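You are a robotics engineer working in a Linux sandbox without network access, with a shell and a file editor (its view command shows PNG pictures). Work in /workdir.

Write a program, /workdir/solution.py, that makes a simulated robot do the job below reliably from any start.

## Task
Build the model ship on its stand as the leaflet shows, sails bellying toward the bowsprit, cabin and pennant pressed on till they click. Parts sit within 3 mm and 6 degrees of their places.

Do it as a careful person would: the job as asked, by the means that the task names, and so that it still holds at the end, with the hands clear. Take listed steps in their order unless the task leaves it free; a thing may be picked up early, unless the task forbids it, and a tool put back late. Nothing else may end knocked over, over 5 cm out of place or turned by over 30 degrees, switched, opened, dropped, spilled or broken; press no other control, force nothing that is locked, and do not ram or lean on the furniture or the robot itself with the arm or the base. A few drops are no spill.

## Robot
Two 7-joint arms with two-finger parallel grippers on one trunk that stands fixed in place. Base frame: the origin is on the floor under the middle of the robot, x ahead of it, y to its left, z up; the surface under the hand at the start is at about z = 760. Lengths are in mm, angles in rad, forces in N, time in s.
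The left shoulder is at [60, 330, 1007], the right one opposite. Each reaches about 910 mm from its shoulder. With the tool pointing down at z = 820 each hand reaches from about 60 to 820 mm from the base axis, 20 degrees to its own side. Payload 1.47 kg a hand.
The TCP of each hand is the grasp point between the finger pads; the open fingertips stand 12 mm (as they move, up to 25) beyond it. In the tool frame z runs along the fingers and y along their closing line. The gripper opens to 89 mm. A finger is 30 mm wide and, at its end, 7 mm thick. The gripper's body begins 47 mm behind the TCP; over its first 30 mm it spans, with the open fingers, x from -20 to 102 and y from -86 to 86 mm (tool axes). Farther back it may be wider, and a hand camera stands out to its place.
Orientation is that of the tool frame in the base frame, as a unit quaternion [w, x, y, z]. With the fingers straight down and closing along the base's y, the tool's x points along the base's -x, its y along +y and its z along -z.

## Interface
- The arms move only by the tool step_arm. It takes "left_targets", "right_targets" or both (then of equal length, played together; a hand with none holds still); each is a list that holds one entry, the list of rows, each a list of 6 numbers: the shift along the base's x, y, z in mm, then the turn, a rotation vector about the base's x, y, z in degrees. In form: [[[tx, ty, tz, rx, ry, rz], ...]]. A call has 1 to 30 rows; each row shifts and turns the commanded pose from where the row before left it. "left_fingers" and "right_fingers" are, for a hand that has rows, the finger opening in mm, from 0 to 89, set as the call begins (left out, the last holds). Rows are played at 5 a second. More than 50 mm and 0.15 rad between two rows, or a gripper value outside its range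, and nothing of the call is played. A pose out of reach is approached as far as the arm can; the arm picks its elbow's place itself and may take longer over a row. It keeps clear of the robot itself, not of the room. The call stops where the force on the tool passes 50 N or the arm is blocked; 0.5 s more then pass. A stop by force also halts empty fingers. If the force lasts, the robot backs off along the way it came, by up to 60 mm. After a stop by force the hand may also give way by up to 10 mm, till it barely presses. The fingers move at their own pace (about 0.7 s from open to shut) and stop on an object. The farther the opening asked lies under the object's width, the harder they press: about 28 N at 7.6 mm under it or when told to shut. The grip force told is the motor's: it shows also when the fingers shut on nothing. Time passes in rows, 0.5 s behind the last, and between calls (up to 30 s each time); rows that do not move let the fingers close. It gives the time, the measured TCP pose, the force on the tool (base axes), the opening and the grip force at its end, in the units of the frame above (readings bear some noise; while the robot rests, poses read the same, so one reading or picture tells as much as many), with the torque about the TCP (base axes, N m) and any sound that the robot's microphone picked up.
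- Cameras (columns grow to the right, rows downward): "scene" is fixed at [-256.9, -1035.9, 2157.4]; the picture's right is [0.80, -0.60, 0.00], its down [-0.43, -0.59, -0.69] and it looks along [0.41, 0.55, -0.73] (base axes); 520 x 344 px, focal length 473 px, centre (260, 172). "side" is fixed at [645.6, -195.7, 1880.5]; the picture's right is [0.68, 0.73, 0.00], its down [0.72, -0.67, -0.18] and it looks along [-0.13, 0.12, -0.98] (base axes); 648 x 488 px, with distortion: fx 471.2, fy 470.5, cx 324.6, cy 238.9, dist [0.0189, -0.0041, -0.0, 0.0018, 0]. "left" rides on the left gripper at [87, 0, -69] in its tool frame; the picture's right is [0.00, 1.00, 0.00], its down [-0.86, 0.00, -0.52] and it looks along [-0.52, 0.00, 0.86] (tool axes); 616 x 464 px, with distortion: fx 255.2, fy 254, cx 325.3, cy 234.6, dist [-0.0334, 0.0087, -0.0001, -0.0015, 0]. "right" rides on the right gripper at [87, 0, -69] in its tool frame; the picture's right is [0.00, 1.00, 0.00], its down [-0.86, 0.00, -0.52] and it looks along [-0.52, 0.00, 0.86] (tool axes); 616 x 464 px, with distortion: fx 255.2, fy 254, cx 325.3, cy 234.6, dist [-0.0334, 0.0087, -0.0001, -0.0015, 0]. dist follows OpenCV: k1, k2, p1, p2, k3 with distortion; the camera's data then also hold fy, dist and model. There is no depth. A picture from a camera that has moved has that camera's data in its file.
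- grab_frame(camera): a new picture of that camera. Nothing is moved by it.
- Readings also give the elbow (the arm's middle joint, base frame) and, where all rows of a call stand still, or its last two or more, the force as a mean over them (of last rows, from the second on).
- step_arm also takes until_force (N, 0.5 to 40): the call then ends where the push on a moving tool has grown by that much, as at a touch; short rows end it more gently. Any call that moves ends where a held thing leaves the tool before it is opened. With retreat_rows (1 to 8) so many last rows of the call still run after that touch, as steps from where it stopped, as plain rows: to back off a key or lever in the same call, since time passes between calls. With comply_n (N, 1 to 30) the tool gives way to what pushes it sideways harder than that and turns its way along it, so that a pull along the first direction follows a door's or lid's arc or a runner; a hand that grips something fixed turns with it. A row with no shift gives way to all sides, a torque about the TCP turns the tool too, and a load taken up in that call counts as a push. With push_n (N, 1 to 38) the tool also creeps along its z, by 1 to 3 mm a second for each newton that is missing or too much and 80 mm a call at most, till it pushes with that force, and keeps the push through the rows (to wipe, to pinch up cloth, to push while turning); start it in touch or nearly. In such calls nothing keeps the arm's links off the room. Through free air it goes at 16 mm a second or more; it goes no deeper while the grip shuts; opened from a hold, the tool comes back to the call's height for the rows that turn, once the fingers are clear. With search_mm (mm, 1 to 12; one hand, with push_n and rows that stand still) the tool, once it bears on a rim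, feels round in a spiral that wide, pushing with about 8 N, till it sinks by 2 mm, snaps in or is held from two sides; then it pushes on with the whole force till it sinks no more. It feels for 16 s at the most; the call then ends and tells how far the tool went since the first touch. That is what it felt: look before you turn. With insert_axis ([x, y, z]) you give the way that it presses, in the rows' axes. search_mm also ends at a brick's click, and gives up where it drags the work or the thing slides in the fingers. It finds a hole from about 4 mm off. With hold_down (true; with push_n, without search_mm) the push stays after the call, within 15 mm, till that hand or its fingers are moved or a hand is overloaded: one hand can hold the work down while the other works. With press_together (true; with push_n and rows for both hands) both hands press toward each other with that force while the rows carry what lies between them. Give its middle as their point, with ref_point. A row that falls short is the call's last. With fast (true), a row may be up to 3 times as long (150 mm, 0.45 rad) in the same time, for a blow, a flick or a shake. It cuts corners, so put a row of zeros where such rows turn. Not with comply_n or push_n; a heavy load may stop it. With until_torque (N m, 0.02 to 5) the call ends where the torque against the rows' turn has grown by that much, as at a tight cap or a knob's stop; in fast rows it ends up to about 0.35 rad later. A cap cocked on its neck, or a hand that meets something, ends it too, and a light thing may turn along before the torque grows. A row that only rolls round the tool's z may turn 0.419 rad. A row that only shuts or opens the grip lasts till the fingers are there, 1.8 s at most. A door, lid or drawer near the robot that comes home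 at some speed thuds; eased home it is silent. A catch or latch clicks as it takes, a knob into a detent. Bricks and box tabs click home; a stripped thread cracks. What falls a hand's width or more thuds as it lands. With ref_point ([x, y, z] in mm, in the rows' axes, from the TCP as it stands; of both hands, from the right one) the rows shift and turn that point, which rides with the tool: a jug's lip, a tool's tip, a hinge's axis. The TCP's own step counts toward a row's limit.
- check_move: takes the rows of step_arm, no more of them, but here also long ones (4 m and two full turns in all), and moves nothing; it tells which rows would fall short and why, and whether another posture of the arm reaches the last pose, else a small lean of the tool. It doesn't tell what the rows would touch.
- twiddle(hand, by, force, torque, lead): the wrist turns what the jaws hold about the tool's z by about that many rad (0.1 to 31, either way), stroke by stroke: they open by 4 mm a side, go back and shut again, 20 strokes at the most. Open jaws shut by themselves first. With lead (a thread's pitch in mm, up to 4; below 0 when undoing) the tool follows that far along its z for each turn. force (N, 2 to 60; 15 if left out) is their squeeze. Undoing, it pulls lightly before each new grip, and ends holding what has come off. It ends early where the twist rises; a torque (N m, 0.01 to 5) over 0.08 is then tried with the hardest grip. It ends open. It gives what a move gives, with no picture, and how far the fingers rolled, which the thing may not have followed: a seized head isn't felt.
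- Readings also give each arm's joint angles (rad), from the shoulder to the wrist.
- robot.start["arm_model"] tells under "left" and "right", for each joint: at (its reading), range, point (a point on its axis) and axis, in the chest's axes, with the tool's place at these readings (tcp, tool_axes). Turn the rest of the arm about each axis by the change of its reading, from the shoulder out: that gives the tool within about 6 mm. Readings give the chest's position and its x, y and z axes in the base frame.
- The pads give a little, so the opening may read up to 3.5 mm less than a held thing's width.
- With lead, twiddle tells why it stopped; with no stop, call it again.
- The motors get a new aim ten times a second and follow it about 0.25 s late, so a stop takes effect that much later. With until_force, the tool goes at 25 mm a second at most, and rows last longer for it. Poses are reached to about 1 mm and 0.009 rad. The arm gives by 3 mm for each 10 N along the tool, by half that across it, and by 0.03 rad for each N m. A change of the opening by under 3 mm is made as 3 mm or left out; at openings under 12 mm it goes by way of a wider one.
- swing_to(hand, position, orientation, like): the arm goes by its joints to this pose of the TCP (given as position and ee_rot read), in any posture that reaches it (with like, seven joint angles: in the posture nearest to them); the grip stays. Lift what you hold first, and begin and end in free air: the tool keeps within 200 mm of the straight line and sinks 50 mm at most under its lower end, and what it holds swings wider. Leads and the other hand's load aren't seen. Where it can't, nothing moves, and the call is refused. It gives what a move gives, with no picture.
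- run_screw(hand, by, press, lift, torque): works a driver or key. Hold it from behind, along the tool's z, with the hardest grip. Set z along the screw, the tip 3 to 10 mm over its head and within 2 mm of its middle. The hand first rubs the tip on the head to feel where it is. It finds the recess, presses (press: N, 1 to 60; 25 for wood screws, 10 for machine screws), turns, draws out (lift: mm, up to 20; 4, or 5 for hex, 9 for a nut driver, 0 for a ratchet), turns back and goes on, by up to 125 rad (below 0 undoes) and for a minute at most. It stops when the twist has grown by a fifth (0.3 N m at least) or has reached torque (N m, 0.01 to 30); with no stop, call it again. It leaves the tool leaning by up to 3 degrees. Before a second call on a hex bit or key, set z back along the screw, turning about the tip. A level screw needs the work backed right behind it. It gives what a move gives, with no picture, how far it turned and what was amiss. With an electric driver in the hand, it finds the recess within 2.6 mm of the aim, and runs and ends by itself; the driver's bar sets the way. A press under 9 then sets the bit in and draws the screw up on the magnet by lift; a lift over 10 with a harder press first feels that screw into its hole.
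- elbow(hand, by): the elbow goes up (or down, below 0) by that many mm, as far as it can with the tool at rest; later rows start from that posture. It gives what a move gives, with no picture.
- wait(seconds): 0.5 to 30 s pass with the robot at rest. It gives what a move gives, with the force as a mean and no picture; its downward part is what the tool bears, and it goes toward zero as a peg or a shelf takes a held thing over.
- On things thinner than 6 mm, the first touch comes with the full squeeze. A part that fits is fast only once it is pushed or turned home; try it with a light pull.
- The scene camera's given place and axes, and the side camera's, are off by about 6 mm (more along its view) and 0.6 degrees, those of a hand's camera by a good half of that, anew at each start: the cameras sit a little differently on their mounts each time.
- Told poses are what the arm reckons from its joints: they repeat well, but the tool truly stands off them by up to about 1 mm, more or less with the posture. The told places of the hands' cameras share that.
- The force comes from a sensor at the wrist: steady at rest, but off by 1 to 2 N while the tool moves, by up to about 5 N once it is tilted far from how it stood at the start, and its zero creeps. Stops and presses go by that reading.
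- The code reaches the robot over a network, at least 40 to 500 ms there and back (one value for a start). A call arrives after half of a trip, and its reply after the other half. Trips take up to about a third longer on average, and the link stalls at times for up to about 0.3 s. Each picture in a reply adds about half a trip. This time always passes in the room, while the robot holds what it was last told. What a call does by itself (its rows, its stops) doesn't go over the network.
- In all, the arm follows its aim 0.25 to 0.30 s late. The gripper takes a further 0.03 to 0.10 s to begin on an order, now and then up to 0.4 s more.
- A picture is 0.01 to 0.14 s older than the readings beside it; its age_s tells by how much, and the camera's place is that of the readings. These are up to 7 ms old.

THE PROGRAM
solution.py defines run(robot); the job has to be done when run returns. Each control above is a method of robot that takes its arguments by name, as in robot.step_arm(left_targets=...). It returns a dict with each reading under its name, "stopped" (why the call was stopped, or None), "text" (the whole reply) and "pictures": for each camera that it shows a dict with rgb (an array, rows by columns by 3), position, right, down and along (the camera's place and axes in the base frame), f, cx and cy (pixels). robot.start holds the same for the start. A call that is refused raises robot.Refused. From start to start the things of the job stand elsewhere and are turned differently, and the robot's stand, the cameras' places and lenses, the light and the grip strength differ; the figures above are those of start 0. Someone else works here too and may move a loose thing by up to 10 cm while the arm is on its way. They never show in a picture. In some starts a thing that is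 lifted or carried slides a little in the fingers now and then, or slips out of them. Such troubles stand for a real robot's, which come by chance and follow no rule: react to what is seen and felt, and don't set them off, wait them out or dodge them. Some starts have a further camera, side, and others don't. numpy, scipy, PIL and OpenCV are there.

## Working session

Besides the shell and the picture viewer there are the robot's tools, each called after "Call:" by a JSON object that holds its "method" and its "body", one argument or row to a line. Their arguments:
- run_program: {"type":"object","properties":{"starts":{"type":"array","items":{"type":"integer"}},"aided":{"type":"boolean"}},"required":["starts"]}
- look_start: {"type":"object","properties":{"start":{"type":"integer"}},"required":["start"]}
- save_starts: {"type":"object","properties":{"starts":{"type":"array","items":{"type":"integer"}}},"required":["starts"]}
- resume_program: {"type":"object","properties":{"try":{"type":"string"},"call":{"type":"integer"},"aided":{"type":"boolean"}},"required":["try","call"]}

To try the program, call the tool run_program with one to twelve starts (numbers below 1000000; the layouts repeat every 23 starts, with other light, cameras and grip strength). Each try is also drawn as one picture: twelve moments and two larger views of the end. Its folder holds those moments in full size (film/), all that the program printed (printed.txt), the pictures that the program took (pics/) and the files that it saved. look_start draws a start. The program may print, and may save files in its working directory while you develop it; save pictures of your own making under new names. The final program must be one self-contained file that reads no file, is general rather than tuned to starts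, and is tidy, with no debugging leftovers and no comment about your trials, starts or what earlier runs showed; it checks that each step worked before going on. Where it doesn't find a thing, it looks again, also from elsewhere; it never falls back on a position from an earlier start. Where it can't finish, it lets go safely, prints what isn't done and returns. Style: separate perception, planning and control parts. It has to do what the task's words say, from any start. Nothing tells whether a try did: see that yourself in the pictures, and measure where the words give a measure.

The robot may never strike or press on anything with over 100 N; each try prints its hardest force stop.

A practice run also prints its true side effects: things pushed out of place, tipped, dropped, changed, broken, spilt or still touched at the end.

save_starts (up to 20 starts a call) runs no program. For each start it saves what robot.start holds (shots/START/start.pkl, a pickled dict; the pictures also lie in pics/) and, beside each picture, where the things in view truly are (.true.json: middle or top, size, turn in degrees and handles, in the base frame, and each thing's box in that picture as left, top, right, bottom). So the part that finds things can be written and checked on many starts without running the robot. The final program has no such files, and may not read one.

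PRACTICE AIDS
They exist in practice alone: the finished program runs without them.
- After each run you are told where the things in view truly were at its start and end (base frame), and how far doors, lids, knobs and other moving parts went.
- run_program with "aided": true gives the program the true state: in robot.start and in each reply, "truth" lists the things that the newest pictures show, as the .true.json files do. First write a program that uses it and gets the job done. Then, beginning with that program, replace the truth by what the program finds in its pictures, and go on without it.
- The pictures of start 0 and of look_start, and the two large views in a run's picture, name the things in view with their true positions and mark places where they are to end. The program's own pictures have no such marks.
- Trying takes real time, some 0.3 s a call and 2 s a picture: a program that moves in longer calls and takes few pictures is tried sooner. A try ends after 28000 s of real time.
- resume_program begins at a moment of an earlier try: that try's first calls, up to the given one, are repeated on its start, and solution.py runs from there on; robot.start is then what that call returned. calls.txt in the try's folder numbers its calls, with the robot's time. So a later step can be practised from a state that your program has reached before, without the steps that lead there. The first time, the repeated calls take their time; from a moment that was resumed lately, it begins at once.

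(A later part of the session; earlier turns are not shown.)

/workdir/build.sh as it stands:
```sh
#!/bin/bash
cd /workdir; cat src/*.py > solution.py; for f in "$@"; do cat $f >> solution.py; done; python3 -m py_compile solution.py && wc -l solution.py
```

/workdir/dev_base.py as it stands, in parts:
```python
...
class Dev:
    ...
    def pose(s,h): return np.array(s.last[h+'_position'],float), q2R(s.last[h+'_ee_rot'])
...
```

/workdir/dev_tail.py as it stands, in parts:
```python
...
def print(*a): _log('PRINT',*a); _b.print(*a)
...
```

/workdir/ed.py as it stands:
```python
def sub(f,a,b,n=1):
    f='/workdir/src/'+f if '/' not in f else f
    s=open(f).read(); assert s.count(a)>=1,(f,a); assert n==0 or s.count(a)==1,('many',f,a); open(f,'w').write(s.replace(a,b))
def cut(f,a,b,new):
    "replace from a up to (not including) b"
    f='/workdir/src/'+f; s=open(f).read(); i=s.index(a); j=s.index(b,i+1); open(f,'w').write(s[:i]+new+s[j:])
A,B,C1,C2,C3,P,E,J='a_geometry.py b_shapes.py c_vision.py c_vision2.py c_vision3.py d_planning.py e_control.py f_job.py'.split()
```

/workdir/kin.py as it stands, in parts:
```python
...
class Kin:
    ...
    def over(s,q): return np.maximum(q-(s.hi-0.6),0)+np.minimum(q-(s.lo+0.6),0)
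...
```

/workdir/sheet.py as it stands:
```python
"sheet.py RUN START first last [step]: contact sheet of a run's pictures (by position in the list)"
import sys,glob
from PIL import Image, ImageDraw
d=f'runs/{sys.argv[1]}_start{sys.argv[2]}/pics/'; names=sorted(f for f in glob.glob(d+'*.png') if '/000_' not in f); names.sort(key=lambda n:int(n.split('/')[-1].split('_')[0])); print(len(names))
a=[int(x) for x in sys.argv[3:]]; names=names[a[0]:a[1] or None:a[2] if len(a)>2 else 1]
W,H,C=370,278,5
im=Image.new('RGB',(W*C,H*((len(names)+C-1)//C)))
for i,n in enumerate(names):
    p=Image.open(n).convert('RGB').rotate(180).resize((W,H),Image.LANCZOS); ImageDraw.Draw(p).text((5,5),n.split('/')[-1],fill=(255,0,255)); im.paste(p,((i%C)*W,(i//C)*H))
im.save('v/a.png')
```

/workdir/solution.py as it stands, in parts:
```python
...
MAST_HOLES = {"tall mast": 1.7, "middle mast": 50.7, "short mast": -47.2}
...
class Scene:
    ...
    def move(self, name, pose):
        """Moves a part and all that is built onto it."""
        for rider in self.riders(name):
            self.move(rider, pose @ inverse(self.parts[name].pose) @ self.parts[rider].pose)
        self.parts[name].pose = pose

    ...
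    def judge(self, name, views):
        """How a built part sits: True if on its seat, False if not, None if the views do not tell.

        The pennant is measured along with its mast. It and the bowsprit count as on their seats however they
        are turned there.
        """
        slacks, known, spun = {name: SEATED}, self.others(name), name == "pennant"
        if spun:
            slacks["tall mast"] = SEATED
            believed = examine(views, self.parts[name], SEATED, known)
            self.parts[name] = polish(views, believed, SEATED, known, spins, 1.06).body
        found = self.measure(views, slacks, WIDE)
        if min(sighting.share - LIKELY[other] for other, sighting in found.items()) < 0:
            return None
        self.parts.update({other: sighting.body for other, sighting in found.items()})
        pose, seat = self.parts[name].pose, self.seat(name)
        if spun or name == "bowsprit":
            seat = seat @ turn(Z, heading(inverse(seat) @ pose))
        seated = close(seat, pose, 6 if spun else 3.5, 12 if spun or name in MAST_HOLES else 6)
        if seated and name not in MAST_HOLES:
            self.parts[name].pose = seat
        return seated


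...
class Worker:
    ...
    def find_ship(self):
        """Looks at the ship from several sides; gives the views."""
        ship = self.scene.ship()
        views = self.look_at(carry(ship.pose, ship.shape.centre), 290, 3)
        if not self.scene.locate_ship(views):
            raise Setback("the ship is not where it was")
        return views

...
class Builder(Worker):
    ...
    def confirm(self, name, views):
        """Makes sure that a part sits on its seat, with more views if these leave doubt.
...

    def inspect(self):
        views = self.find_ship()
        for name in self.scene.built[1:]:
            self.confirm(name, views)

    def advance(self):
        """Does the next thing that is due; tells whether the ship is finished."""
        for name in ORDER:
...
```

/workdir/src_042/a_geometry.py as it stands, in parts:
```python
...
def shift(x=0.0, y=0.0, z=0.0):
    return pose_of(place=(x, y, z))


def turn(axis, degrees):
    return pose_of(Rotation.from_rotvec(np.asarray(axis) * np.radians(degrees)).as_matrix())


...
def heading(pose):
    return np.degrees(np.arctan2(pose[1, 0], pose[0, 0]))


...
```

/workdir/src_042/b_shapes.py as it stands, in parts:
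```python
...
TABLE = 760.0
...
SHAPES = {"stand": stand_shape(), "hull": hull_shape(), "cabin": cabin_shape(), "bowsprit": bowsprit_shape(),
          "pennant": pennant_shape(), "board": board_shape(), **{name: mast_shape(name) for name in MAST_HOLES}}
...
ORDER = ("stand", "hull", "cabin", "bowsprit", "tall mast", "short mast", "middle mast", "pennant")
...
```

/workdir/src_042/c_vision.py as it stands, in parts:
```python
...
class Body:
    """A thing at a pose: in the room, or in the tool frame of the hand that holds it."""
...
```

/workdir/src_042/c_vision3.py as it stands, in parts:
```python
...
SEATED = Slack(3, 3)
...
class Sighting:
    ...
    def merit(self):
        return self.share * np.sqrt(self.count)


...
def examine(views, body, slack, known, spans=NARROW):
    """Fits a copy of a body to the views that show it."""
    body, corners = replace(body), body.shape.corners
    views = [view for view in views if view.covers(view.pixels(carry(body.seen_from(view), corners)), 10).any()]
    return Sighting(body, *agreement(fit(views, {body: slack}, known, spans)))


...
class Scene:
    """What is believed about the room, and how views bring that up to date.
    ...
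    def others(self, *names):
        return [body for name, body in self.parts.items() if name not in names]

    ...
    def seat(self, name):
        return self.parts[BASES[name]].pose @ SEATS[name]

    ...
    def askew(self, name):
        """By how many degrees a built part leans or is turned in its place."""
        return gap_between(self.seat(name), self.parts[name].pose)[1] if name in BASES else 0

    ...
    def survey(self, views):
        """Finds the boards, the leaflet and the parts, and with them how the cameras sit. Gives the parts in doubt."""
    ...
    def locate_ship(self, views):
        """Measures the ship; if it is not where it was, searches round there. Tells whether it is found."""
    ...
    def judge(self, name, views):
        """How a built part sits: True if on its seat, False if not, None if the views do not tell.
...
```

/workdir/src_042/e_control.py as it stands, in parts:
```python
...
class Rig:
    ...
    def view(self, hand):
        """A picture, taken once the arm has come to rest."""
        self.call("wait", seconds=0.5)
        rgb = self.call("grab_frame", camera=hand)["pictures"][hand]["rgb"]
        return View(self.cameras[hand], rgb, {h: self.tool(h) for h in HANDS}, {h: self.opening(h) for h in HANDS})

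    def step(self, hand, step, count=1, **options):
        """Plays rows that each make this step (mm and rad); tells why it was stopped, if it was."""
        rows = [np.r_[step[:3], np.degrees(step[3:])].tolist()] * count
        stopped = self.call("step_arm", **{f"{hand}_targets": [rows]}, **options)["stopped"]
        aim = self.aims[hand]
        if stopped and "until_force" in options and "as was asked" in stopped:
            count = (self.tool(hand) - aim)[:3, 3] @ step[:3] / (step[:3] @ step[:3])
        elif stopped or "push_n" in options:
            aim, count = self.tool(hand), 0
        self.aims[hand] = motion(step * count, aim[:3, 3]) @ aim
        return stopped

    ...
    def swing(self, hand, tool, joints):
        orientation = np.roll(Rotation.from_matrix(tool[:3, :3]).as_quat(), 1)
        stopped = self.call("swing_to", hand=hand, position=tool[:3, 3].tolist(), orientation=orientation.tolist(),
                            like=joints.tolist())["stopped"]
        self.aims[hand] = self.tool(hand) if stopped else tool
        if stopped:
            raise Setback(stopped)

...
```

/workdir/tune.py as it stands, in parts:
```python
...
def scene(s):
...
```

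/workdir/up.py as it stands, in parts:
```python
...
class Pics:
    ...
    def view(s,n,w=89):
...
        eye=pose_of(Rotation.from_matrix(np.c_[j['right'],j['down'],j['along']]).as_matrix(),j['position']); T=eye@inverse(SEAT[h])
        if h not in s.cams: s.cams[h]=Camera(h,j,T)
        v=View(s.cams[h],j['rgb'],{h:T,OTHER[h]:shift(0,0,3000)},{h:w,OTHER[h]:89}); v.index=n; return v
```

Call:
{"method": "run_program", "body": {
  "starts": [112,113,114,115,116,117]
}}

```text
start 112: the program ran to its end; ended at 1309 s after 675 calls; force stops 0; side effects: none; picture: runs/042_start112/film.png
truly, at the start (base frame, mm): ship stand middle [650.0, -52.0, 784.0], turned 146.0 degrees; ship hull middle [711.0, 219.0, 796.0], turned -89.0 degrees; short mast middle [519.0, -218.0, 770.0], turned -6.0 degrees; tall mast middle [780.0, -531.0, 771.0], turned -4.0 degrees; middle mast middle [566.0, -456.0, 779.0], turned 32.0 degrees; bowsprit middle [549.0, 147.0, 799.0], turned 21.0 degrees; stern cabin middle [579.0, 230.0, 782.0], turned 93.0 degrees; pennant cap middle [637.0, 175.0, 789.0], turned -123.0 degrees; ship parts board middle [655.0, -364.0, 774.0], turned -94.0 degrees; side plate middle [630.0, 690.0, 770.0], turned -90.0 degrees
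truly, at the end (base frame, mm): ship stand middle [624.0, -56.0, 784.0], turned -90.0 degrees; ship hull middle [624.0, -55.0, 823.0], turned -89.0 degrees; short mast middle [620.0, -15.0, 888.0], turned -89.0 degrees; tall mast middle [620.0, -65.0, 928.0], turned -90.0 degrees; middle mast middle [620.0, -113.0, 905.0], turned -91.0 degrees; bowsprit middle [625.0, -172.0, 870.0], turned -90.0 degrees; stern cabin middle [623.0, 39.0, 853.0], turned 92.0 degrees; pennant cap middle [624.0, -67.0, 1043.0], turned -88.0 degrees
The ship is built.

start 113: the program ran to its end; ended at 1271 s after 643 calls; force stops 0; side effects: none; picture: runs/042_start113/film.png
truly, at the start (base frame, mm): ship stand middle [654.0, -26.0, 784.0], turned -49.0 degrees; ship hull middle [706.0, 265.0, 796.0], turned -92.0 degrees; short mast middle [731.0, -285.0, 782.0], turned 143.0 degrees; tall mast middle [564.0, -257.0, 779.0], turned 139.0 degrees; middle mast middle [591.0, -422.0, 779.0], turned -121.0 degrees; bowsprit middle [533.0, 329.0, 799.0], turned 172.0 degrees; stern cabin middle [584.0, 415.0, 782.0], turned 65.0 degrees; pennant cap middle [648.0, 185.0, 789.0], turned 105.0 degrees; ship parts board middle [646.0, 262.0, 771.0], turned -92.0 degrees; ship parts board middle [658.0, -352.0, 774.0], turned -86.0 degrees
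truly, at the end (base frame, mm): ship stand middle [583.0, -5.0, 784.0], turned -90.0 degrees; ship hull middle [583.0, -5.0, 823.0], turned -90.0 degrees; short mast middle [579.0, 35.0, 888.0], turned -90.0 degrees; tall mast middle [580.0, -15.0, 928.0], turned -89.0 degrees; middle mast middle [579.0, -63.0, 905.0], turned -91.0 degrees; bowsprit middle [583.0, -122.0, 870.0], turned -90.0 degrees; stern cabin middle [583.0, 89.0, 853.0], turned 90.0 degrees; pennant cap middle [584.0, -17.0, 1043.0], turned -89.0 degrees; side plate middle [630.0, 690.0, 770.0], turned -90.0 degrees
The ship is built.

start 114: the program ran to its end; ended at 1265 s after 743 calls; force stops 0; side effects: none; picture: runs/042_start114/film.png
truly, at the start (base frame, mm): ship stand middle [505.0, 25.0, 784.0], turned 15.0 degrees; ship hull middle [549.0, 344.0, 796.0], turned -90.0 degrees; short mast middle [597.0, -266.0, 777.0], turned -122.0 degrees; tall mast middle [434.0, -413.0, 779.0], turned 161.0 degrees; middle mast middle [389.0, -180.0, 779.0], turned 44.0 degrees; bowsprit middle [474.0, 294.0, 799.0], turned -93.0 degrees; stern cabin middle [417.0, 469.0, 782.0], turned 12.0 degrees; pennant cap middle [459.0, 159.0, 770.0], turned 9.0 degrees; ship parts board middle [489.0, 339.0, 771.0], turned -90.0 degrees; ship parts board middle [487.0, -296.0, 774.0], turned -90.0 degrees
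truly, at the end (base frame, mm): ship stand middle [527.0, -19.0, 784.0], turned -90.0 degrees; ship hull middle [527.0, -19.0, 823.0], turned -90.0 degrees; short mast middle [524.0, 22.0, 888.0], turned -91.0 degrees; tall mast middle [523.0, -28.0, 928.0], turned -90.0 degrees; middle mast middle [524.0, -77.0, 905.0], turned -90.0 degrees; bowsprit middle [527.0, -136.0, 870.0], turned -90.0 degrees; stern cabin middle [528.0, 75.0, 853.0], turned 91.0 degrees; pennant cap middle [527.0, -31.0, 1043.0], turned -90.0 degrees; ship parts board middle [489.0, 339.0, 771.0], turned -90.0 degrees; ship parts board middle [487.0, -296.0, 774.0], turned -90.0 degrees; wrapped whale biscuit middle [697.0, 547.0, 813.0], turned -54.0 degrees; side plate middle [480.0, -740.0, 770.0], turned -90.0 degrees; side plate middle [480.0, 740.0, 770.0], turned -90.0 degrees; wrapped whale biscuit middle [699.0, 548.0, 795.0], turned -56.0 degrees; wrapped lifebuoy biscuit middle [699.0, 548.0, 777.0], turned -57.0 degrees; striped menu card middle [727.0, -454.0, 799.0], turned -121.0 degrees
The ship is built.

start 115: the program ran to its end; ended at 1403 s after 676 calls; force stops 0; side effects: none; picture: runs/042_start115/film.png
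truly, at the start (base frame, mm): ship stand middle [663.0, -61.0, 784.0], turned -94.0 degrees; ship hull middle [609.0, 248.0, 796.0], turned -93.0 degrees; short mast middle [630.0, -302.0, 782.0], turned -91.0 degrees; tall mast middle [541.0, -481.0, 782.0], turned -67.0 degrees; middle mast middle [470.0, -298.0, 779.0], turned -162.0 degrees; bowsprit middle [459.0, 219.0, 799.0], turned -17.0 degrees; stern cabin middle [449.0, 358.0, 782.0], turned 77.0 degrees; pennant cap middle [540.0, 247.0, 789.0], turned -135.0 degrees; ship parts board middle [558.0, -363.0, 774.0], turned -93.0 degrees; ship parts board middle [549.0, 246.0, 771.0], turned -93.0 degrees
truly, at the end (base frame, mm): ship stand middle [583.0, -59.0, 784.0], turned -90.0 degrees; ship hull middle [582.0, -59.0, 823.0], turned -90.0 degrees; short mast middle [579.0, -19.0, 888.0], turned -90.0 degrees; tall mast middle [578.0, -69.0, 928.0], turned -90.0 degrees; middle mast middle [578.0, -117.0, 905.0], turned -90.0 degrees; bowsprit middle [581.0, -176.0, 870.0], turned -90.0 degrees; stern cabin middle [582.0, 35.0, 853.0], turned 90.0 degrees; pennant cap middle [582.0, -71.0, 1043.0], turned -91.0 degrees; ship parts board middle [558.0, -363.0, 774.0], turned -93.0 degrees; side plate middle [530.0, 690.0, 770.0], turned -90.0 degrees; side plate middle [530.0, -790.0, 770.0], turned -90.0 degrees
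Setback: the fingers did not get hold of the stand.
Not done: the pennant sits askew.

start 116: the program ran to its end; ended at 1437 s after 714 calls; force stops 0; side effects: none; picture: runs/042_start116/film.png
truly, at the start (base frame, mm): ship stand middle [651.0, -104.0, 784.0], turned 20.0 degrees; ship hull middle [725.0, 210.0, 796.0], turned -90.0 degrees; short mast middle [596.0, -410.0, 778.0], turned -53.0 degrees; tall mast middle [566.0, -310.0, 779.0], turned -86.0 degrees; middle mast middle [722.0, -436.0, 779.0], turned -15.0 degrees; bowsprit middle [641.0, 91.0, 799.0], turned -32.0 degrees; stern cabin middle [546.0, 134.0, 782.0], turned 103.0 degrees; pennant cap middle [787.0, 32.0, 780.0], turned -119.0 degrees; side plate middle [630.0, 640.0, 770.0], turned -90.0 degrees
truly, at the end (base frame, mm): ship stand middle [577.0, -79.0, 784.0], turned -90.0 degrees; ship hull middle [577.0, -79.0, 823.0], turned -91.0 degrees; short mast middle [573.0, -38.0, 888.0], turned -91.0 degrees; tall mast middle [573.0, -88.0, 928.0], turned -91.0 degrees; middle mast middle [572.0, -137.0, 905.0], turned -91.0 degrees; bowsprit middle [575.0, -196.0, 870.0], turned -91.0 degrees; stern cabin middle [578.0, 15.0, 853.0], turned 91.0 degrees; pennant cap middle [577.0, -91.0, 1043.0], turned -91.0 degrees; ship parts board middle [652.0, -442.0, 774.0], turned -96.0 degrees; side plate middle [630.0, 640.0, 770.0], turned -90.0 degrees
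Setback: stopped (left hand): the held thing left the tool; the commanded pose is now the measured one.
Setback: the pennant or the ship has shifted.
The ship is built.

start 117: the program ran to its end; ended at 1213 s after 759 calls; force stops 0; side effects: none; picture: runs/042_start117/film.png
truly, at the start (base frame, mm): ship stand middle [589.0, -158.0, 784.0], turned 176.0 degrees; ship hull middle [601.0, 195.0, 796.0], turned -92.0 degrees; short mast middle [450.0, -340.0, 780.0], turned -79.0 degrees; tall mast middle [452.0, -482.0, 778.0], turned 35.0 degrees; middle mast middle [526.0, -383.0, 786.0], turned -121.0 degrees; bowsprit middle [449.0, 55.0, 799.0], turned 116.0 degrees; stern cabin middle [474.0, 331.0, 782.0], turned 91.0 degrees; pennant cap middle [462.0, 125.0, 789.0], turned 124.0 degrees; ship parts board middle [541.0, 192.0, 771.0], turned -92.0 degrees; ship parts board middle [557.0, -410.0, 774.0], turned -89.0 degrees; leaflet middle [830.0, -120.0, 893.0], turned -90.0 degrees; striped menu card middle [794.0, 256.0, 802.0], turned -55.0 degrees
truly, at the end (base frame, mm): ship stand middle [578.0, -99.0, 784.0], turned -90.0 degrees; ship hull middle [577.0, -98.0, 823.0], turned -90.0 degrees; short mast middle [573.0, -57.0, 888.0], turned -90.0 degrees; tall mast middle [573.0, -108.0, 928.0], turned -91.0 degrees; middle mast middle [573.0, -156.0, 905.0], turned -91.0 degrees; bowsprit middle [577.0, -215.0, 870.0], turned -91.0 degrees; stern cabin middle [578.0, -4.0, 853.0], turned 91.0 degrees; pennant cap middle [577.0, -110.0, 1043.0], turned -92.0 degrees; ship parts board middle [557.0, -410.0, 774.0], turned -89.0 degrees; side plate middle [530.0, 640.0, 770.0], turned -90.0 degrees; wrapped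 whale biscuit middle [747.0, 447.0, 813.0], turned -54.0 degrees; ship parts board middle [541.0, 192.0, 771.0], turned -92.0 degrees; wrapped whale biscuit middle [750.0, 447.0, 795.0], turned -56.0 degrees
Setback: stopped (right hand): the held thing left the tool; the commanded pose is now the measured one.
Setback: stopped (right hand): the held thing left the tool; the commanded pose is now the measured one.
The ship is built.
```

View /workdir/runs/042_start115/film.png

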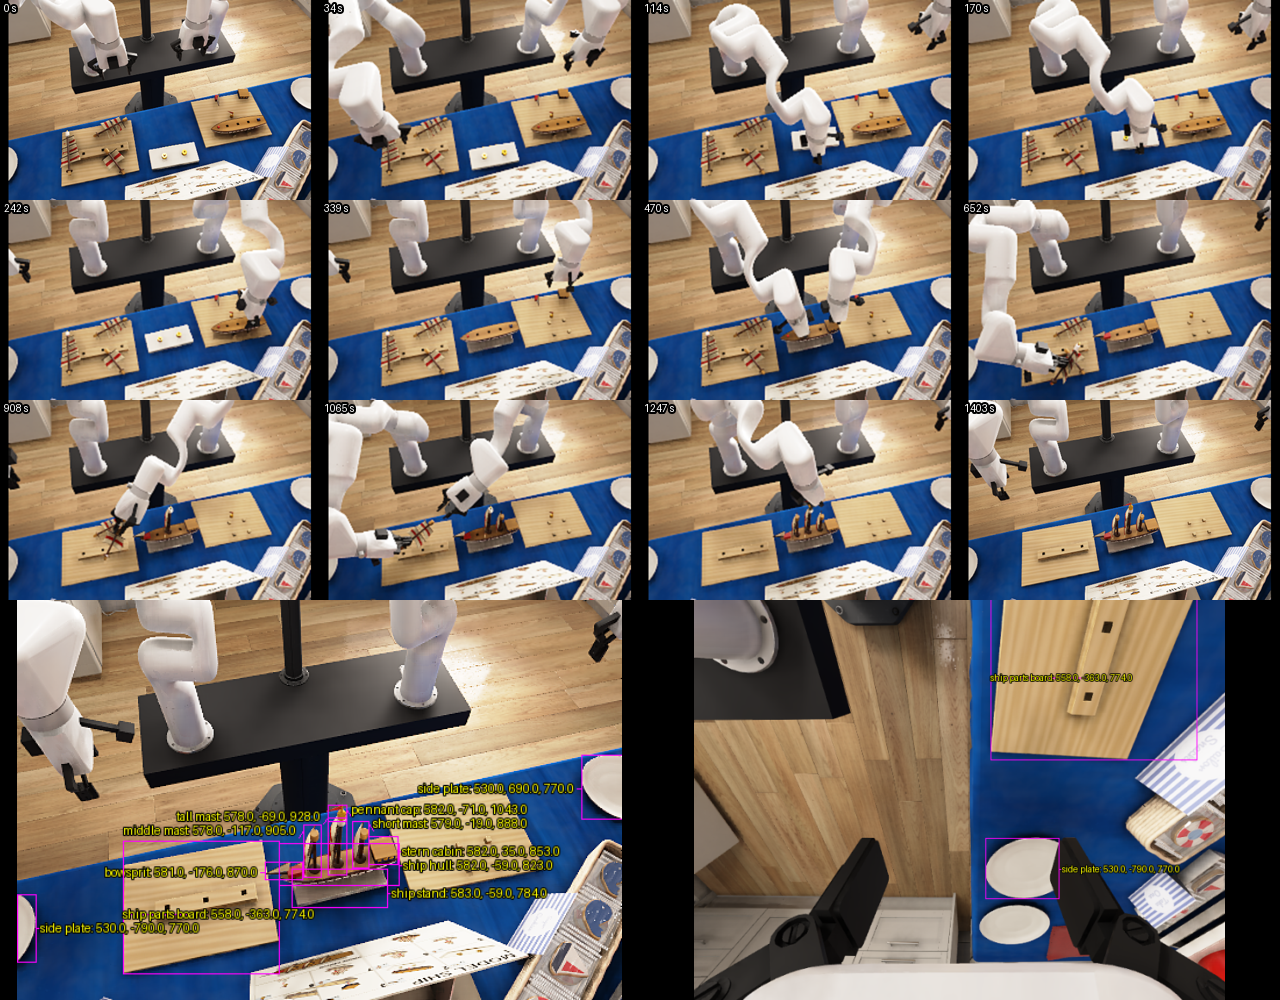

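```bash
cd /workdir && python3 sheet.py 042 115 -15 0; cat up.py; tail -60 runs/042_start115/calls.txt | awk '{print $1,$2,$4}' | tr '\n' ';' | sed 's/step_arm/st/g; s/swing_to/SW/g; s/grab_frame/PIC/g'
```

```text
122
"views from the pics of an unaided run"
from dv import *
import json
from PIL import Image
_s=pickle.load(open('/workdir/shots/0/start.pkl','rb'))
def _tool(s,h): return pose_of(Rotation.from_quat(np.roll(s[h+'_ee_rot'],-1)).as_matrix(),s[h+'_position'])
SEAT={h:Camera(h,_s['pictures'][h],_tool(_s,h)).seat for h in HANDS}
class Pics:
    def __init__(s,run,start):
        s.d=f'/workdir/runs/{run}_start{start}/pics/'; s.cams={}
        s.names=sorted((f.split('/')[-1][:-4] for f in glob.glob(s.d+'*.png') if ('left' in f or 'right' in f) and '/000_' not in f),key=lambda n:int(n.split('_')[0]))
        V=[s.view(n) for n in s.names[:8]]
        for h in HANDS:
            own=[v for v in V if v.hand==h]; s.cams[h].balance(own); calibrate_on_fingers(s.cams[h],own)
        s.survey=V
    def view(s,n,w=89):
        if isinstance(n,int): n=[x for x in s.names if int(x.split('_')[0])==n][0]
        h=n.split('_')[1]; j=json.load(open(s.d+n+'.json')); j['rgb']=np.array(Image.open(s.d+n+'.png').convert('RGB'))
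        eye=pose_of(Rotation.from_matrix(np.c_[j['right'],j['down'],j['along']]).as_matrix(),j['position']); T=eye@inverse(SEAT[h])
        if h not in s.cams: s.cams[h]=Camera(h,j,T)
        v=View(s.cams[h],j['rgb'],{h:T,OTHER[h]:shift(0,0,3000)},{h:w,OTHER[h]:89}); v.index=n; return v
616 1268.2 PIC;617 1270.0 st;618 1271.4 wait;619 1272.0 PIC;620 1284.7 st;621 1286.7 SW;622 1288.2 st;623 1289.8 st;624 1291.2 wait;625 1291.7 PIC;626 1294.3 st;627 1295.8 wait;628 1296.3 PIC;629 1298.0 st;630 1299.5 wait;631 1299.9 PIC;632 1307.3 st;633 1308.6 st;634 1314.8 st;635 1316.2 st;636 1317.5 st;637 1318.8 st;638 1320.3 st;639 1321.7 st;640 1323.2 st;641 1324.7 st;642 1326.1 st;643 1327.5 st;644 1328.9 st;645 1330.4 st;646 1331.9 st;647 1333.2 st;648 1334.4 st;649 1335.8 st;650 1338.2 st;651 1340.0 st;652 1341.7 st;653 1343.1 wait;654 1343.6 PIC;655 1345.6 st;656 1347.2 wait;657 1347.6 PIC;658 1349.5 st;659 1350.9 wait;660 1351.3 PIC;661 1360.3 SW;662 1361.8 wait;663 1362.2 PIC;664 1365.9 SW;665 1369.0 SW;666 1370.4 wait;667 1370.9 PIC;668 1374.0 SW;669 1376.4 SW;670 1378.9 SW;671 1381.4 SW;672 1382.8 wait;673 1383.3 PIC;674 1400.6 SW;675 1403.2 SW;
```

View /workdir/v/a.png

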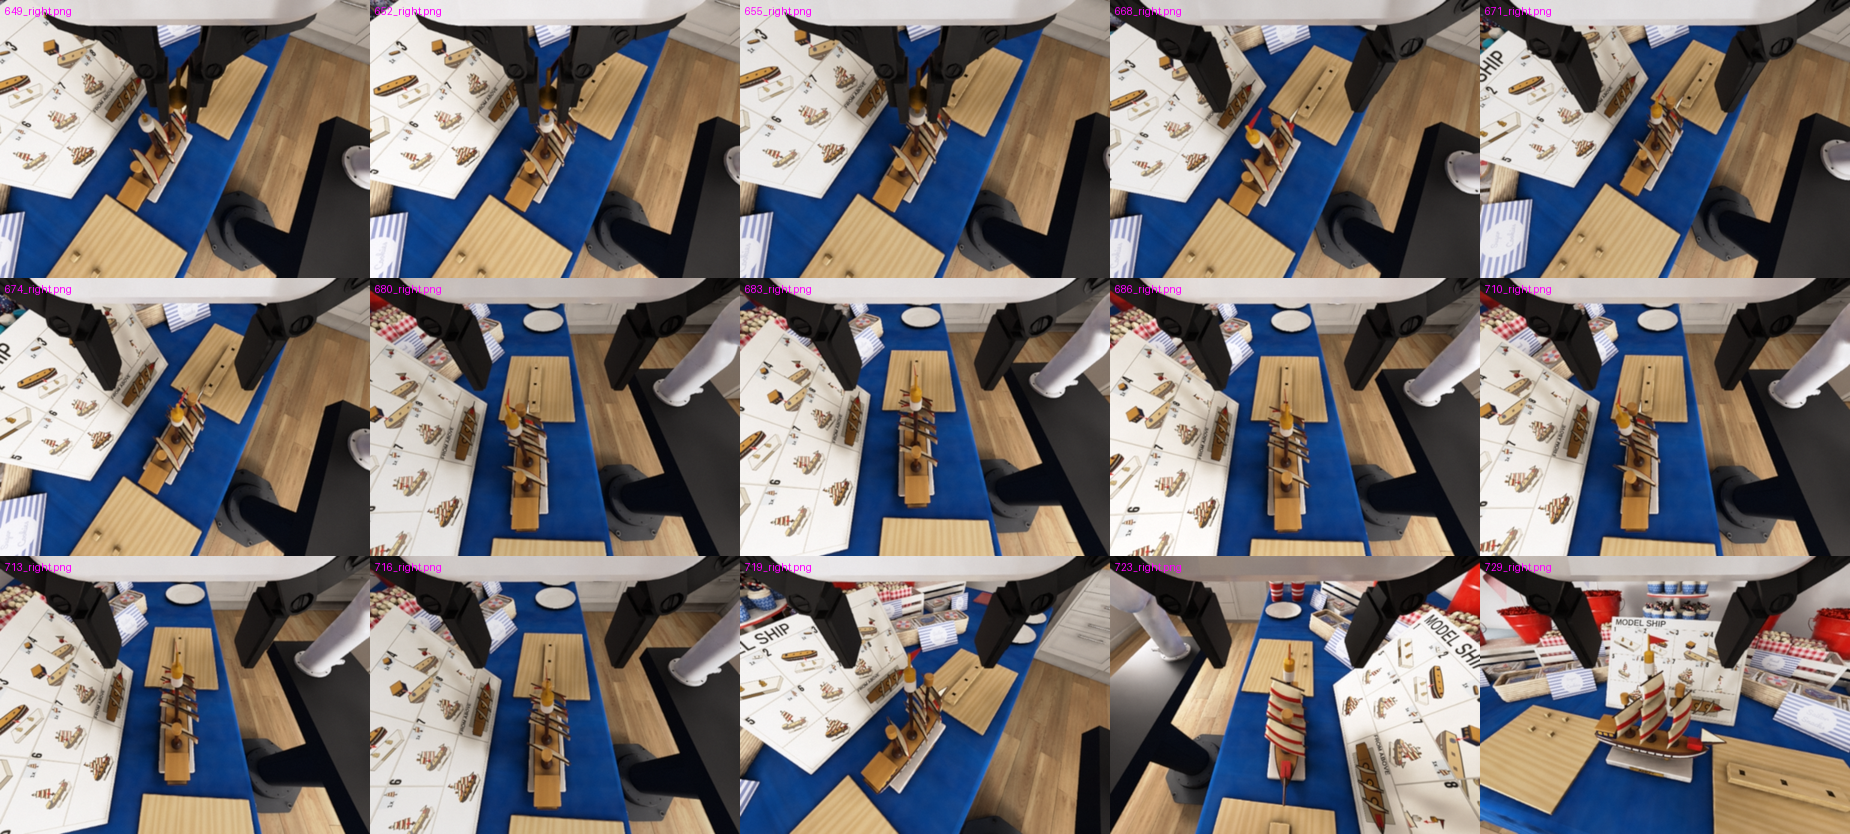

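```bash
cd /workdir && export OMP_NUM_THREADS=1 OPENBLAS_NUM_THREADS=1 && cat > t57.py <<'EOF'
from up import *
P=Pics('042',115); sc=Scene(); sc.survey(P.survey)
def fresh():
    sc.parts={'stand':Body(SHAPES['stand'],shift(583,-59,TABLE)@turn(Z,-90))}; sc.built=list(ORDER)
    for n in ORDER[1:]: sc.parts[n]=Body(SHAPES[n],sc.seat(n))
for S in ((668,671,674),(680,683,686),(710,713,716),(719,723,729)):
    fresh(); V=[P.view(n) for n in S]; sc.locate_ship(V); r=sc.judge('pennant',V)
    print(S,r,'askew %.1f mast %.1f'%(sc.askew('pennant'),sc.askew('tall mast')),'heading %.1f'%heading(sc.parts['pennant'].pose))
EOF
timeout 500 python3 t57.py
```

```text
(668, 671, 674) True askew 1.1 mast 0.5 heading -91.6
(680, 683, 686) True askew 0.2 mast 0.4 heading -90.2
(710, 713, 716) True askew 0.0 mast 0.5 heading -90.6
(719, 723, 729) True askew 1.7 mast 0.2 heading -92.1
```

```bash
cd /workdir && export OMP_NUM_THREADS=1 OPENBLAS_NUM_THREADS=1 && cat > t57.py <<'EOF'
from up import *
P=Pics('042',115); sc=Scene(); sc.survey(P.survey)
def fresh():
    sc.parts={'stand':Body(SHAPES['stand'],shift(583,-59,TABLE)@turn(Z,-90))}; sc.built=list(ORDER)
    for n in ORDER[1:]: sc.parts[n]=Body(SHAPES[n],sc.seat(n))
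def show(t,r): print(t,r,'askew %.1f mast %.1f'%(sc.askew('pennant'),sc.askew('tall mast')),'heading %.1f'%heading(sc.parts['pennant'].pose))
for d in (0,2,-2):
    fresh(); sc.parts['pennant'].pose=sc.parts['pennant'].pose@turn(Z,d)
    V=[P.view(n) for n in (710,713,716)]; sc.locate_ship(V); show('check',sc.judge('pennant',V))
    V=[P.view(n) for n in (719,723,729)]; sc.locate_ship(V)
    for n in ORDER[1:]: r=sc.judge(n,V)
    show('inspect',r)
    k=sc.others('pennant')
    print([(a,round(s.share,2),s.count,round(s.merit(),2),round(heading(s.body.pose))) for a in (-36,-24,-12,0,12,24,36) for s in [examine(V,Body(SHAPES['pennant'],sc.seat('pennant')@turn(Z,a)),SEATED,k)]])
EOF
timeout 550 python3 t57.py
```

```text
check True askew 0.0 mast 0.5 heading -90.6
inspect True askew 1.8 mast 0.3 heading -92.1
[(-36, np.float64(0.47), 173, np.float64(6.17), -126), (-24, np.float64(0.49), 171, np.float64(6.37), -114), (-12, np.float64(0.52), 177, np.float64(6.95), -102), (0, np.float64(0.55), 179, np.float64(7.35), -91), (12, np.float64(0.48), 161, np.float64(6.14), -79), (24, np.float64(0.48), 163, np.float64(6.08), -67), (36, np.float64(0.51), 168, np.float64(6.64), -54)]
check True askew 0.2 mast 0.5 heading -90.4
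inspect True askew 1.7 mast 0.3 heading -92.0
[(-36, np.float64(0.47), 173, np.float64(6.19), -126), (-24, np.float64(0.49), 171, np.float64(6.38), -114), (-12, np.float64(0.52), 177, np.float64(6.94), -102), (0, np.float64(0.55), 179, np.float64(7.38), -91), (12, np.float64(0.48), 161, np.float64(6.1), -79), (24, np.float64(0.48), 162, np.float64(6.15), -67), (36, np.float64(0.51), 168, np.float64(6.58), -54)]
check True askew 0.1 mast 0.5 heading -90.7
inspect True askew 1.8 mast 0.3 heading -92.1
[(-36, np.float64(0.47), 173, np.float64(6.24), -126), (-24, np.float64(0.49), 170, np.float64(6.35), -114), (-12, np.float64(0.53), 177, np.float64(7.0), -102), (0, np.float64(0.56), 179, np.float64(7.43), -91), (12, np.float64(0.48), 160, np.float64(6.06), -79), (24, np.float64(0.47), 164, np.float64(6.07), -67), (36, np.float64(0.51), 168, np.float64(6.63), -54)]
```

```bash
cd /workdir && export OMP_NUM_THREADS=1 OPENBLAS_NUM_THREADS=1 && cat > p115.py <<'EOF'
from ed import *
sub(J,'''    def inspect(self):
        views = self.find_ship()
        for name in self.scene.built[1:]:
            self.confirm(name, views)
''','''    def inspect(self):
        """Looks the ship over. A part that has clicked was checked from near by, and cannot have shifted since."""
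        views = self.find_ship()
        for name in self.scene.built[1:]:
            if name not in self.clicked:
                self.confirm(name, views)
''')
sub(C3,'''        self.parts.update({other: sighting.body for other, sighting in found.items()})
''','''        for other in sorted(found, key=ORDER.index):
            self.move(other, found[other].body.pose)
''')
sub(C3,'''        if seated and name not in MAST_HOLES:
            self.parts[name].pose = seat
''','''        if seated and name not in MAST_HOLES:
            self.move(name, seat)
''')
EOF
python3 p115.py && ./build.sh && awk 'length>120' solution.py | wc -l && sed -i 's/^for d in (0,2,-2):/for d in (0,):/' t57.py && head -5 dv.py lib.py && timeout 300 python3 t57.py; grep -n -i -E "#.*(start [0-9]|trial|earlier|tried|run [0-9]|TODO|debug)|open\(|pickle|truth" solution.py; grep -n "print(" solution.py; sed -n 1,50p solution.py
```

```text
2759 solution.py
0
==> dv.py <==
"viewing dev runs"
from lib import *
import glob
def devrun(r,s=None):
    f=glob.glob(f'/workdir/runs/{r}_start{"*" if s is None else s}/dev.pkl')[0]; return pickle.load(open(f,'rb'))

==> lib.py <==
import glob as _g, os as _os
for _f in sorted(_g.glob('/workdir/src/*.py')): exec(compile(open(_f).read(),_f,'exec'))
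import pickle,time
from vw import tile
np.set_printoptions(precision=2,suppress=True,linewidth=170)
check True askew 0.0 mast 0.5 heading -90.6
inspect True askew 1.7 mast 0.3 heading -92.0
[(-36, np.float64(0.48), 171, np.float64(6.21), -126), (-24, np.float64(0.48), 171, np.float64(6.34), -114), (-12, np.float64(0.53), 177, np.float64(6.99), -102), (0, np.float64(0.55), 179, np.float64(7.38), -91), (12, np.float64(0.48), 160, np.float64(6.05), -79), (24, np.float64(0.48), 163, np.float64(6.11), -67), (36, np.float64(0.51), 168, np.float64(6.62), -55)]
2740:        print("Not done: " + "; ".join(undone) + "." if undone else "The ship is built.")
2753:                print(f"Setback: {setback}.")
"""Builds the model ship on its stand with two arms and their hand cameras.

Models of the parts are fitted to the colour borders in the hand cameras' pictures. From these poses the
planner chooses grasps, handovers and free paths. Each part is measured again in the hand, lowered onto its
seat by touch and looked at afterwards; a part that slips or was moved is searched for and taken anew.

Parts of this file: geometry, the shapes of the things, perception, planning, control, the job.
Lengths are in mm, forces in N. A pose is a 4x4 matrix.
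"""
import itertools
from collections import Counter
from contextlib import contextmanager, suppress
from dataclasses import dataclass, replace
from functools import cached_property, lru_cache

import cv2
import numpy as np
from scipy.spatial import ConvexHull
from scipy.spatial.transform import Rotation

# ======================================================================================
# Geometry
# ======================================================================================

X, Y, Z = np.eye(3)
HANDS = ("left", "right")


def pose_of(axes=None, place=(0, 0, 0)):
    pose = np.eye(4)
    if axes is not None:
        pose[:3, :3] = axes
    pose[:3, 3] = place
    return pose


def shift(x=0.0, y=0.0, z=0.0):
    return pose_of(place=(x, y, z))


def turn(axis, degrees):
    return pose_of(Rotation.from_rotvec(np.asarray(axis) * np.radians(degrees)).as_matrix())


def inverse(pose):
    return np.linalg.inv(pose)


def carry(pose, points):
    return np.asarray(points) @ pose[:3, :3].T + pose[:3, 3]
```

```bash
cd /workdir && cp solution.py sol_043.py && cp -r src src_043
```

```text
(no output)
```

Call:
{"method": "run_program", "body": {
  "starts": [118,119,120,121,122,123]
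}}

```text
start 118: the program ran to its end; ended at 1359 s after 720 calls; force stops 0; side effects: none; picture: runs/043_start118/film.png
truly, at the start (base frame, mm): ship stand middle [503.0, 79.0, 784.0], turned 27.0 degrees; ship hull middle [525.0, 360.0, 796.0], turned -90.0 degrees; short mast middle [426.0, -142.0, 777.0], turned 5.0 degrees; tall mast middle [373.0, -253.0, 780.0], turned -68.0 degrees; middle mast middle [406.0, -344.0, 784.0], turned -42.0 degrees; bowsprit middle [428.0, 205.0, 799.0], turned 15.0 degrees; stern cabin middle [358.0, 429.0, 782.0], turned -164.0 degrees; pennant cap middle [472.0, 274.0, 789.0], turned 90.0 degrees; ship parts board middle [465.0, 355.0, 771.0], turned -90.0 degrees; ship parts board middle [463.0, -297.0, 774.0], turned -88.0 degrees
truly, at the end (base frame, mm): ship stand middle [498.0, 58.0, 784.0], turned -90.0 degrees; ship hull middle [498.0, 58.0, 823.0], turned -90.0 degrees; short mast middle [494.0, 99.0, 888.0], turned -90.0 degrees; tall mast middle [494.0, 49.0, 928.0], turned -90.0 degrees; middle mast middle [494.0, 0.0, 905.0], turned -90.0 degrees; bowsprit middle [496.0, -59.0, 870.0], turned -93.0 degrees; stern cabin middle [498.0, 152.0, 853.0], turned 91.0 degrees; pennant cap middle [498.0, 46.0, 1043.0], turned -90.0 degrees; ship parts board middle [465.0, 355.0, 771.0], turned -90.0 degrees; ship parts board middle [463.0, -297.0, 774.0], turned -88.0 degrees; side plate middle [430.0, -690.0, 770.0], turned -90.0 degrees; wrapped whale biscuit middle [648.0, 597.0, 813.0], turned -54.0 degrees; wrapped lifebuoy biscuit middle [694.0, -537.0, 831.0], turned -119.0 degrees; wrapped whale biscuit middle [650.0, 597.0, 795.0], turned -56.0 degrees; striped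 menu card middle [677.0, -404.0, 799.0], turned -121.0 degrees; wrapped lifebuoy biscuit middle [695.0, -536.0, 813.0], turned -122.0 degrees
The ship is built.

start 119: the program ran to its end; ended at 1345 s after 781 calls; force stops 0; side effects: none; picture: runs/043_start119/film.png
truly, at the start (base frame, mm): ship stand middle [647.0, 5.0, 784.0], turned 80.0 degrees; ship hull middle [719.0, 296.0, 796.0], turned -89.0 degrees; short mast middle [527.0, -237.0, 772.0], turned -139.0 degrees; tall mast middle [729.0, -381.0, 782.0], turned 35.0 degrees; middle mast middle [759.0, -199.0, 782.0], turned 85.0 degrees; bowsprit middle [600.0, 174.0, 799.0], turned 120.0 degrees; stern cabin middle [649.0, 275.0, 782.0], turned 172.0 degrees; pennant cap middle [620.0, 470.0, 765.0], turned 171.0 degrees; ship parts board middle [659.0, 290.0, 771.0], turned -89.0 degrees
truly, at the end (base frame, mm): ship stand middle [596.0, -18.0, 784.0], turned -90.0 degrees; ship hull middle [595.0, -18.0, 823.0], turned -90.0 degrees; short mast middle [591.0, 22.0, 888.0], turned -90.0 degrees; tall mast middle [592.0, -28.0, 928.0], turned -90.0 degrees; middle mast middle [592.0, -76.0, 905.0], turned -90.0 degrees; bowsprit middle [596.0, -136.0, 870.0], turned -90.0 degrees; stern cabin middle [595.0, 76.0, 853.0], turned -89.0 degrees; pennant cap middle [596.0, -31.0, 1043.0], turned -89.0 degrees
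Setback: stopped (left hand): the held thing left the tool; the commanded pose is now the measured one.
The ship is built.

start 120: the program ran to its end; ended at 1141 s after 650 calls; force stops 0; side effects: none; picture: runs/043_start120/film.png
truly, at the start (base frame, mm): ship stand middle [693.0, -91.0, 784.0], turned 30.0 degrees; ship hull middle [711.0, 197.0, 796.0], turned -94.0 degrees; short mast middle [598.0, -310.0, 779.0], turned 128.0 degrees; tall mast middle [733.0, -272.0, 777.0], turned -7.0 degrees; middle mast middle [646.0, -560.0, 779.0], turned -79.0 degrees; bowsprit middle [626.0, 360.0, 799.0], turned 63.0 degrees; stern cabin middle [567.0, 205.0, 782.0], turned 135.0 degrees; pennant cap middle [655.0, 229.0, 789.0], turned 113.0 degrees; ship parts board middle [651.0, 196.0, 771.0], turned -94.0 degrees
truly, at the end (base frame, mm): ship stand middle [585.0, -68.0, 784.0], turned -90.0 degrees; ship hull middle [585.0, -67.0, 823.0], turned -91.0 degrees; short mast middle [581.0, -27.0, 888.0], turned -91.0 degrees; tall mast middle [581.0, -77.0, 928.0], turned -91.0 degrees; middle mast middle [580.0, -125.0, 905.0], turned -91.0 degrees; bowsprit middle [582.0, -185.0, 870.0], turned -92.0 degrees; stern cabin middle [586.0, 27.0, 853.0], turned -90.0 degrees; pennant cap middle [585.0, -79.0, 1043.0], turned -92.0 degrees; ship parts board middle [664.0, -413.0, 774.0], turned -88.0 degrees; side plate middle [630.0, 640.0, 770.0], turned -90.0 degrees
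The ship is built.

start 121: the program ran to its end; ended at 1641 s after 768 calls; force stops 0; side effects: none; picture: runs/043_start121/film.png
truly, at the start (base frame, mm): ship stand middle [634.0, -98.0, 784.0], turned -19.0 degrees; ship hull middle [659.0, 185.0, 796.0], turned -95.0 degrees; short mast middle [461.0, -309.0, 776.0], turned -8.0 degrees; tall mast middle [703.0, -405.0, 780.0], turned 25.0 degrees; middle mast middle [498.0, -281.0, 774.0], turned 27.0 degrees; bowsprit middle [553.0, 55.0, 799.0], turned 166.0 degrees; stern cabin middle [487.0, 283.0, 782.0], turned 123.0 degrees; pennant cap middle [563.0, 306.0, 789.0], turned 35.0 degrees; ship parts board middle [619.0, -424.0, 774.0], turned -96.0 degrees; ship parts board middle [599.0, 184.0, 771.0], turned -95.0 degrees
truly, at the end (base frame, mm): ship stand middle [549.0, -99.0, 784.0], turned -90.0 degrees; ship hull middle [549.0, -99.0, 823.0], turned -89.0 degrees; short mast middle [545.0, -59.0, 888.0], turned -90.0 degrees; tall mast middle [546.0, -108.0, 928.0], turned -90.0 degrees; middle mast middle [547.0, -157.0, 905.0], turned -89.0 degrees; bowsprit middle [551.0, -216.0, 870.0], turned -89.0 degrees; stern cabin middle [548.0, -5.0, 853.0], turned -89.0 degrees; pennant cap middle [550.0, -111.0, 1043.0], turned -91.0 degrees; ship parts board middle [619.0, -424.0, 774.0], turned -96.0 degrees; side plate middle [580.0, 640.0, 770.0], turned -90.0 degrees
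Setback: the hull or the ship has shifted.
Setback: stopped (left hand): the held thing left the tool; the commanded pose is now the measured one.
The ship is built.

start 122: the program ran to its end; ended at 872 s after 435 calls; force stops 0; side effects: none; picture: runs/043_start122/film.png
truly, at the start (base frame, mm): ship stand middle [561.0, -98.0, 784.0], turned -79.0 degrees; ship hull middle [625.0, 210.0, 796.0], turned -90.0 degrees; short mast middle [493.0, -454.0, 779.0], turned 143.0 degrees; tall mast middle [459.0, -336.0, 777.0], turned 58.0 degrees; middle mast middle [563.0, -664.0, 771.0], turned 23.0 degrees; bowsprit middle [456.0, 95.0, 799.0], turned 67.0 degrees; stern cabin middle [486.0, 372.0, 779.0], turned 160.0 degrees; pennant cap middle [529.0, 201.0, 789.0], turned 76.0 degrees; ship parts board middle [565.0, 205.0, 771.0], turned -90.0 degrees; ship parts board middle [555.0, -450.0, 774.0], turned -93.0 degrees; leaflet middle [830.0, -120.0, 893.0], turned -90.0 degrees; striped menu card middle [794.0, 256.0, 802.0], turned -55.0 degrees
truly, at the end (base frame, mm): ship stand middle [569.0, -94.0, 784.0], turned -90.0 degrees; ship hull middle [568.0, -94.0, 823.0], turned -90.0 degrees; short mast middle [493.0, -454.0, 779.0], turned 143.0 degrees; tall mast middle [459.0, -336.0, 777.0], turned 58.0 degrees; middle mast middle [563.0, -664.0, 771.0], turned 23.0 degrees; bowsprit middle [568.0, -210.0, 870.0], turned -92.0 degrees; stern cabin middle [568.0, 0.0, 853.0], turned -89.0 degrees; pennant cap middle [529.0, 201.0, 789.0], turned 76.0 degrees; ship parts board middle [555.0, -450.0, 774.0], turned -93.0 degrees
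Setback: stopped (left hand): the held thing left the tool; the commanded pose is now the measured one.
Setback: the arm fell short.
Setback: the arm fell short.
Setback: the arm fell short.
Setback: the arm fell short.
Setback: the arm fell short.
Setback: the arm fell short.
Setback: the arm fell short.
Setback: the arm fell short.
Setback: the arm fell short.
Setback: the arm fell short.
Setback: the arm fell short.
Setback: the arm fell short.
Setback: the arm fell short.
Setback: the arm fell short.
Setback: the arm fell short.
Setback: the arm fell short.
Setback: the arm fell short.
Setback: the arm fell short.
Setback: the arm fell short.
Setback: the arm fell short.
Setback: the arm fell short.
Setback: the arm fell short.
Setback: the arm fell short.
Setback: the arm fell short.
Not done: the tall mast is not fitted; the short mast is not fitted; the middle mast is not fitted; the pennant is not fitted.

start 123: the program ran to its end; ended at 1131 s after 681 calls; force stops 0; side effects: none; picture: runs/043_start123/film.png
truly, at the start (base frame, mm): ship stand middle [625.0, -74.0, 784.0], turned 34.0 degrees; ship hull middle [675.0, 260.0, 796.0], turned -90.0 degrees; short mast middle [723.0, -274.0, 778.0], turned 165.0 degrees; tall mast middle [505.0, -260.0, 777.0], turned 85.0 degrees; middle mast middle [685.0, -376.0, 784.0], turned 111.0 degrees; bowsprit middle [510.0, 116.0, 799.0], turned -10.0 degrees; stern cabin middle [579.0, 351.0, 782.0], turned -173.0 degrees; pennant cap middle [544.0, 203.0, 789.0], turned 26.0 degrees; ship parts board middle [615.0, -355.0, 774.0], turned -90.0 degrees; ship parts board middle [615.0, 255.0, 771.0], turned -90.0 degrees
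truly, at the end (base frame, mm): ship stand middle [635.0, -31.0, 784.0], turned -90.0 degrees; ship hull middle [635.0, -30.0, 823.0], turned -90.0 degrees; short mast middle [631.0, 10.0, 888.0], turned -90.0 degrees; tall mast middle [631.0, -40.0, 928.0], turned -90.0 degrees; middle mast middle [631.0, -88.0, 905.0], turned -91.0 degrees; bowsprit middle [635.0, -147.0, 870.0], turned -90.0 degrees; stern cabin middle [635.0, 64.0, 853.0], turned -90.0 degrees; pennant cap middle [635.0, -43.0, 1043.0], turned -90.0 degrees; ship parts board middle [615.0, -355.0, 774.0], turned -90.0 degrees; side plate middle [580.0, 690.0, 770.0], turned -90.0 degrees
The ship is built.
```

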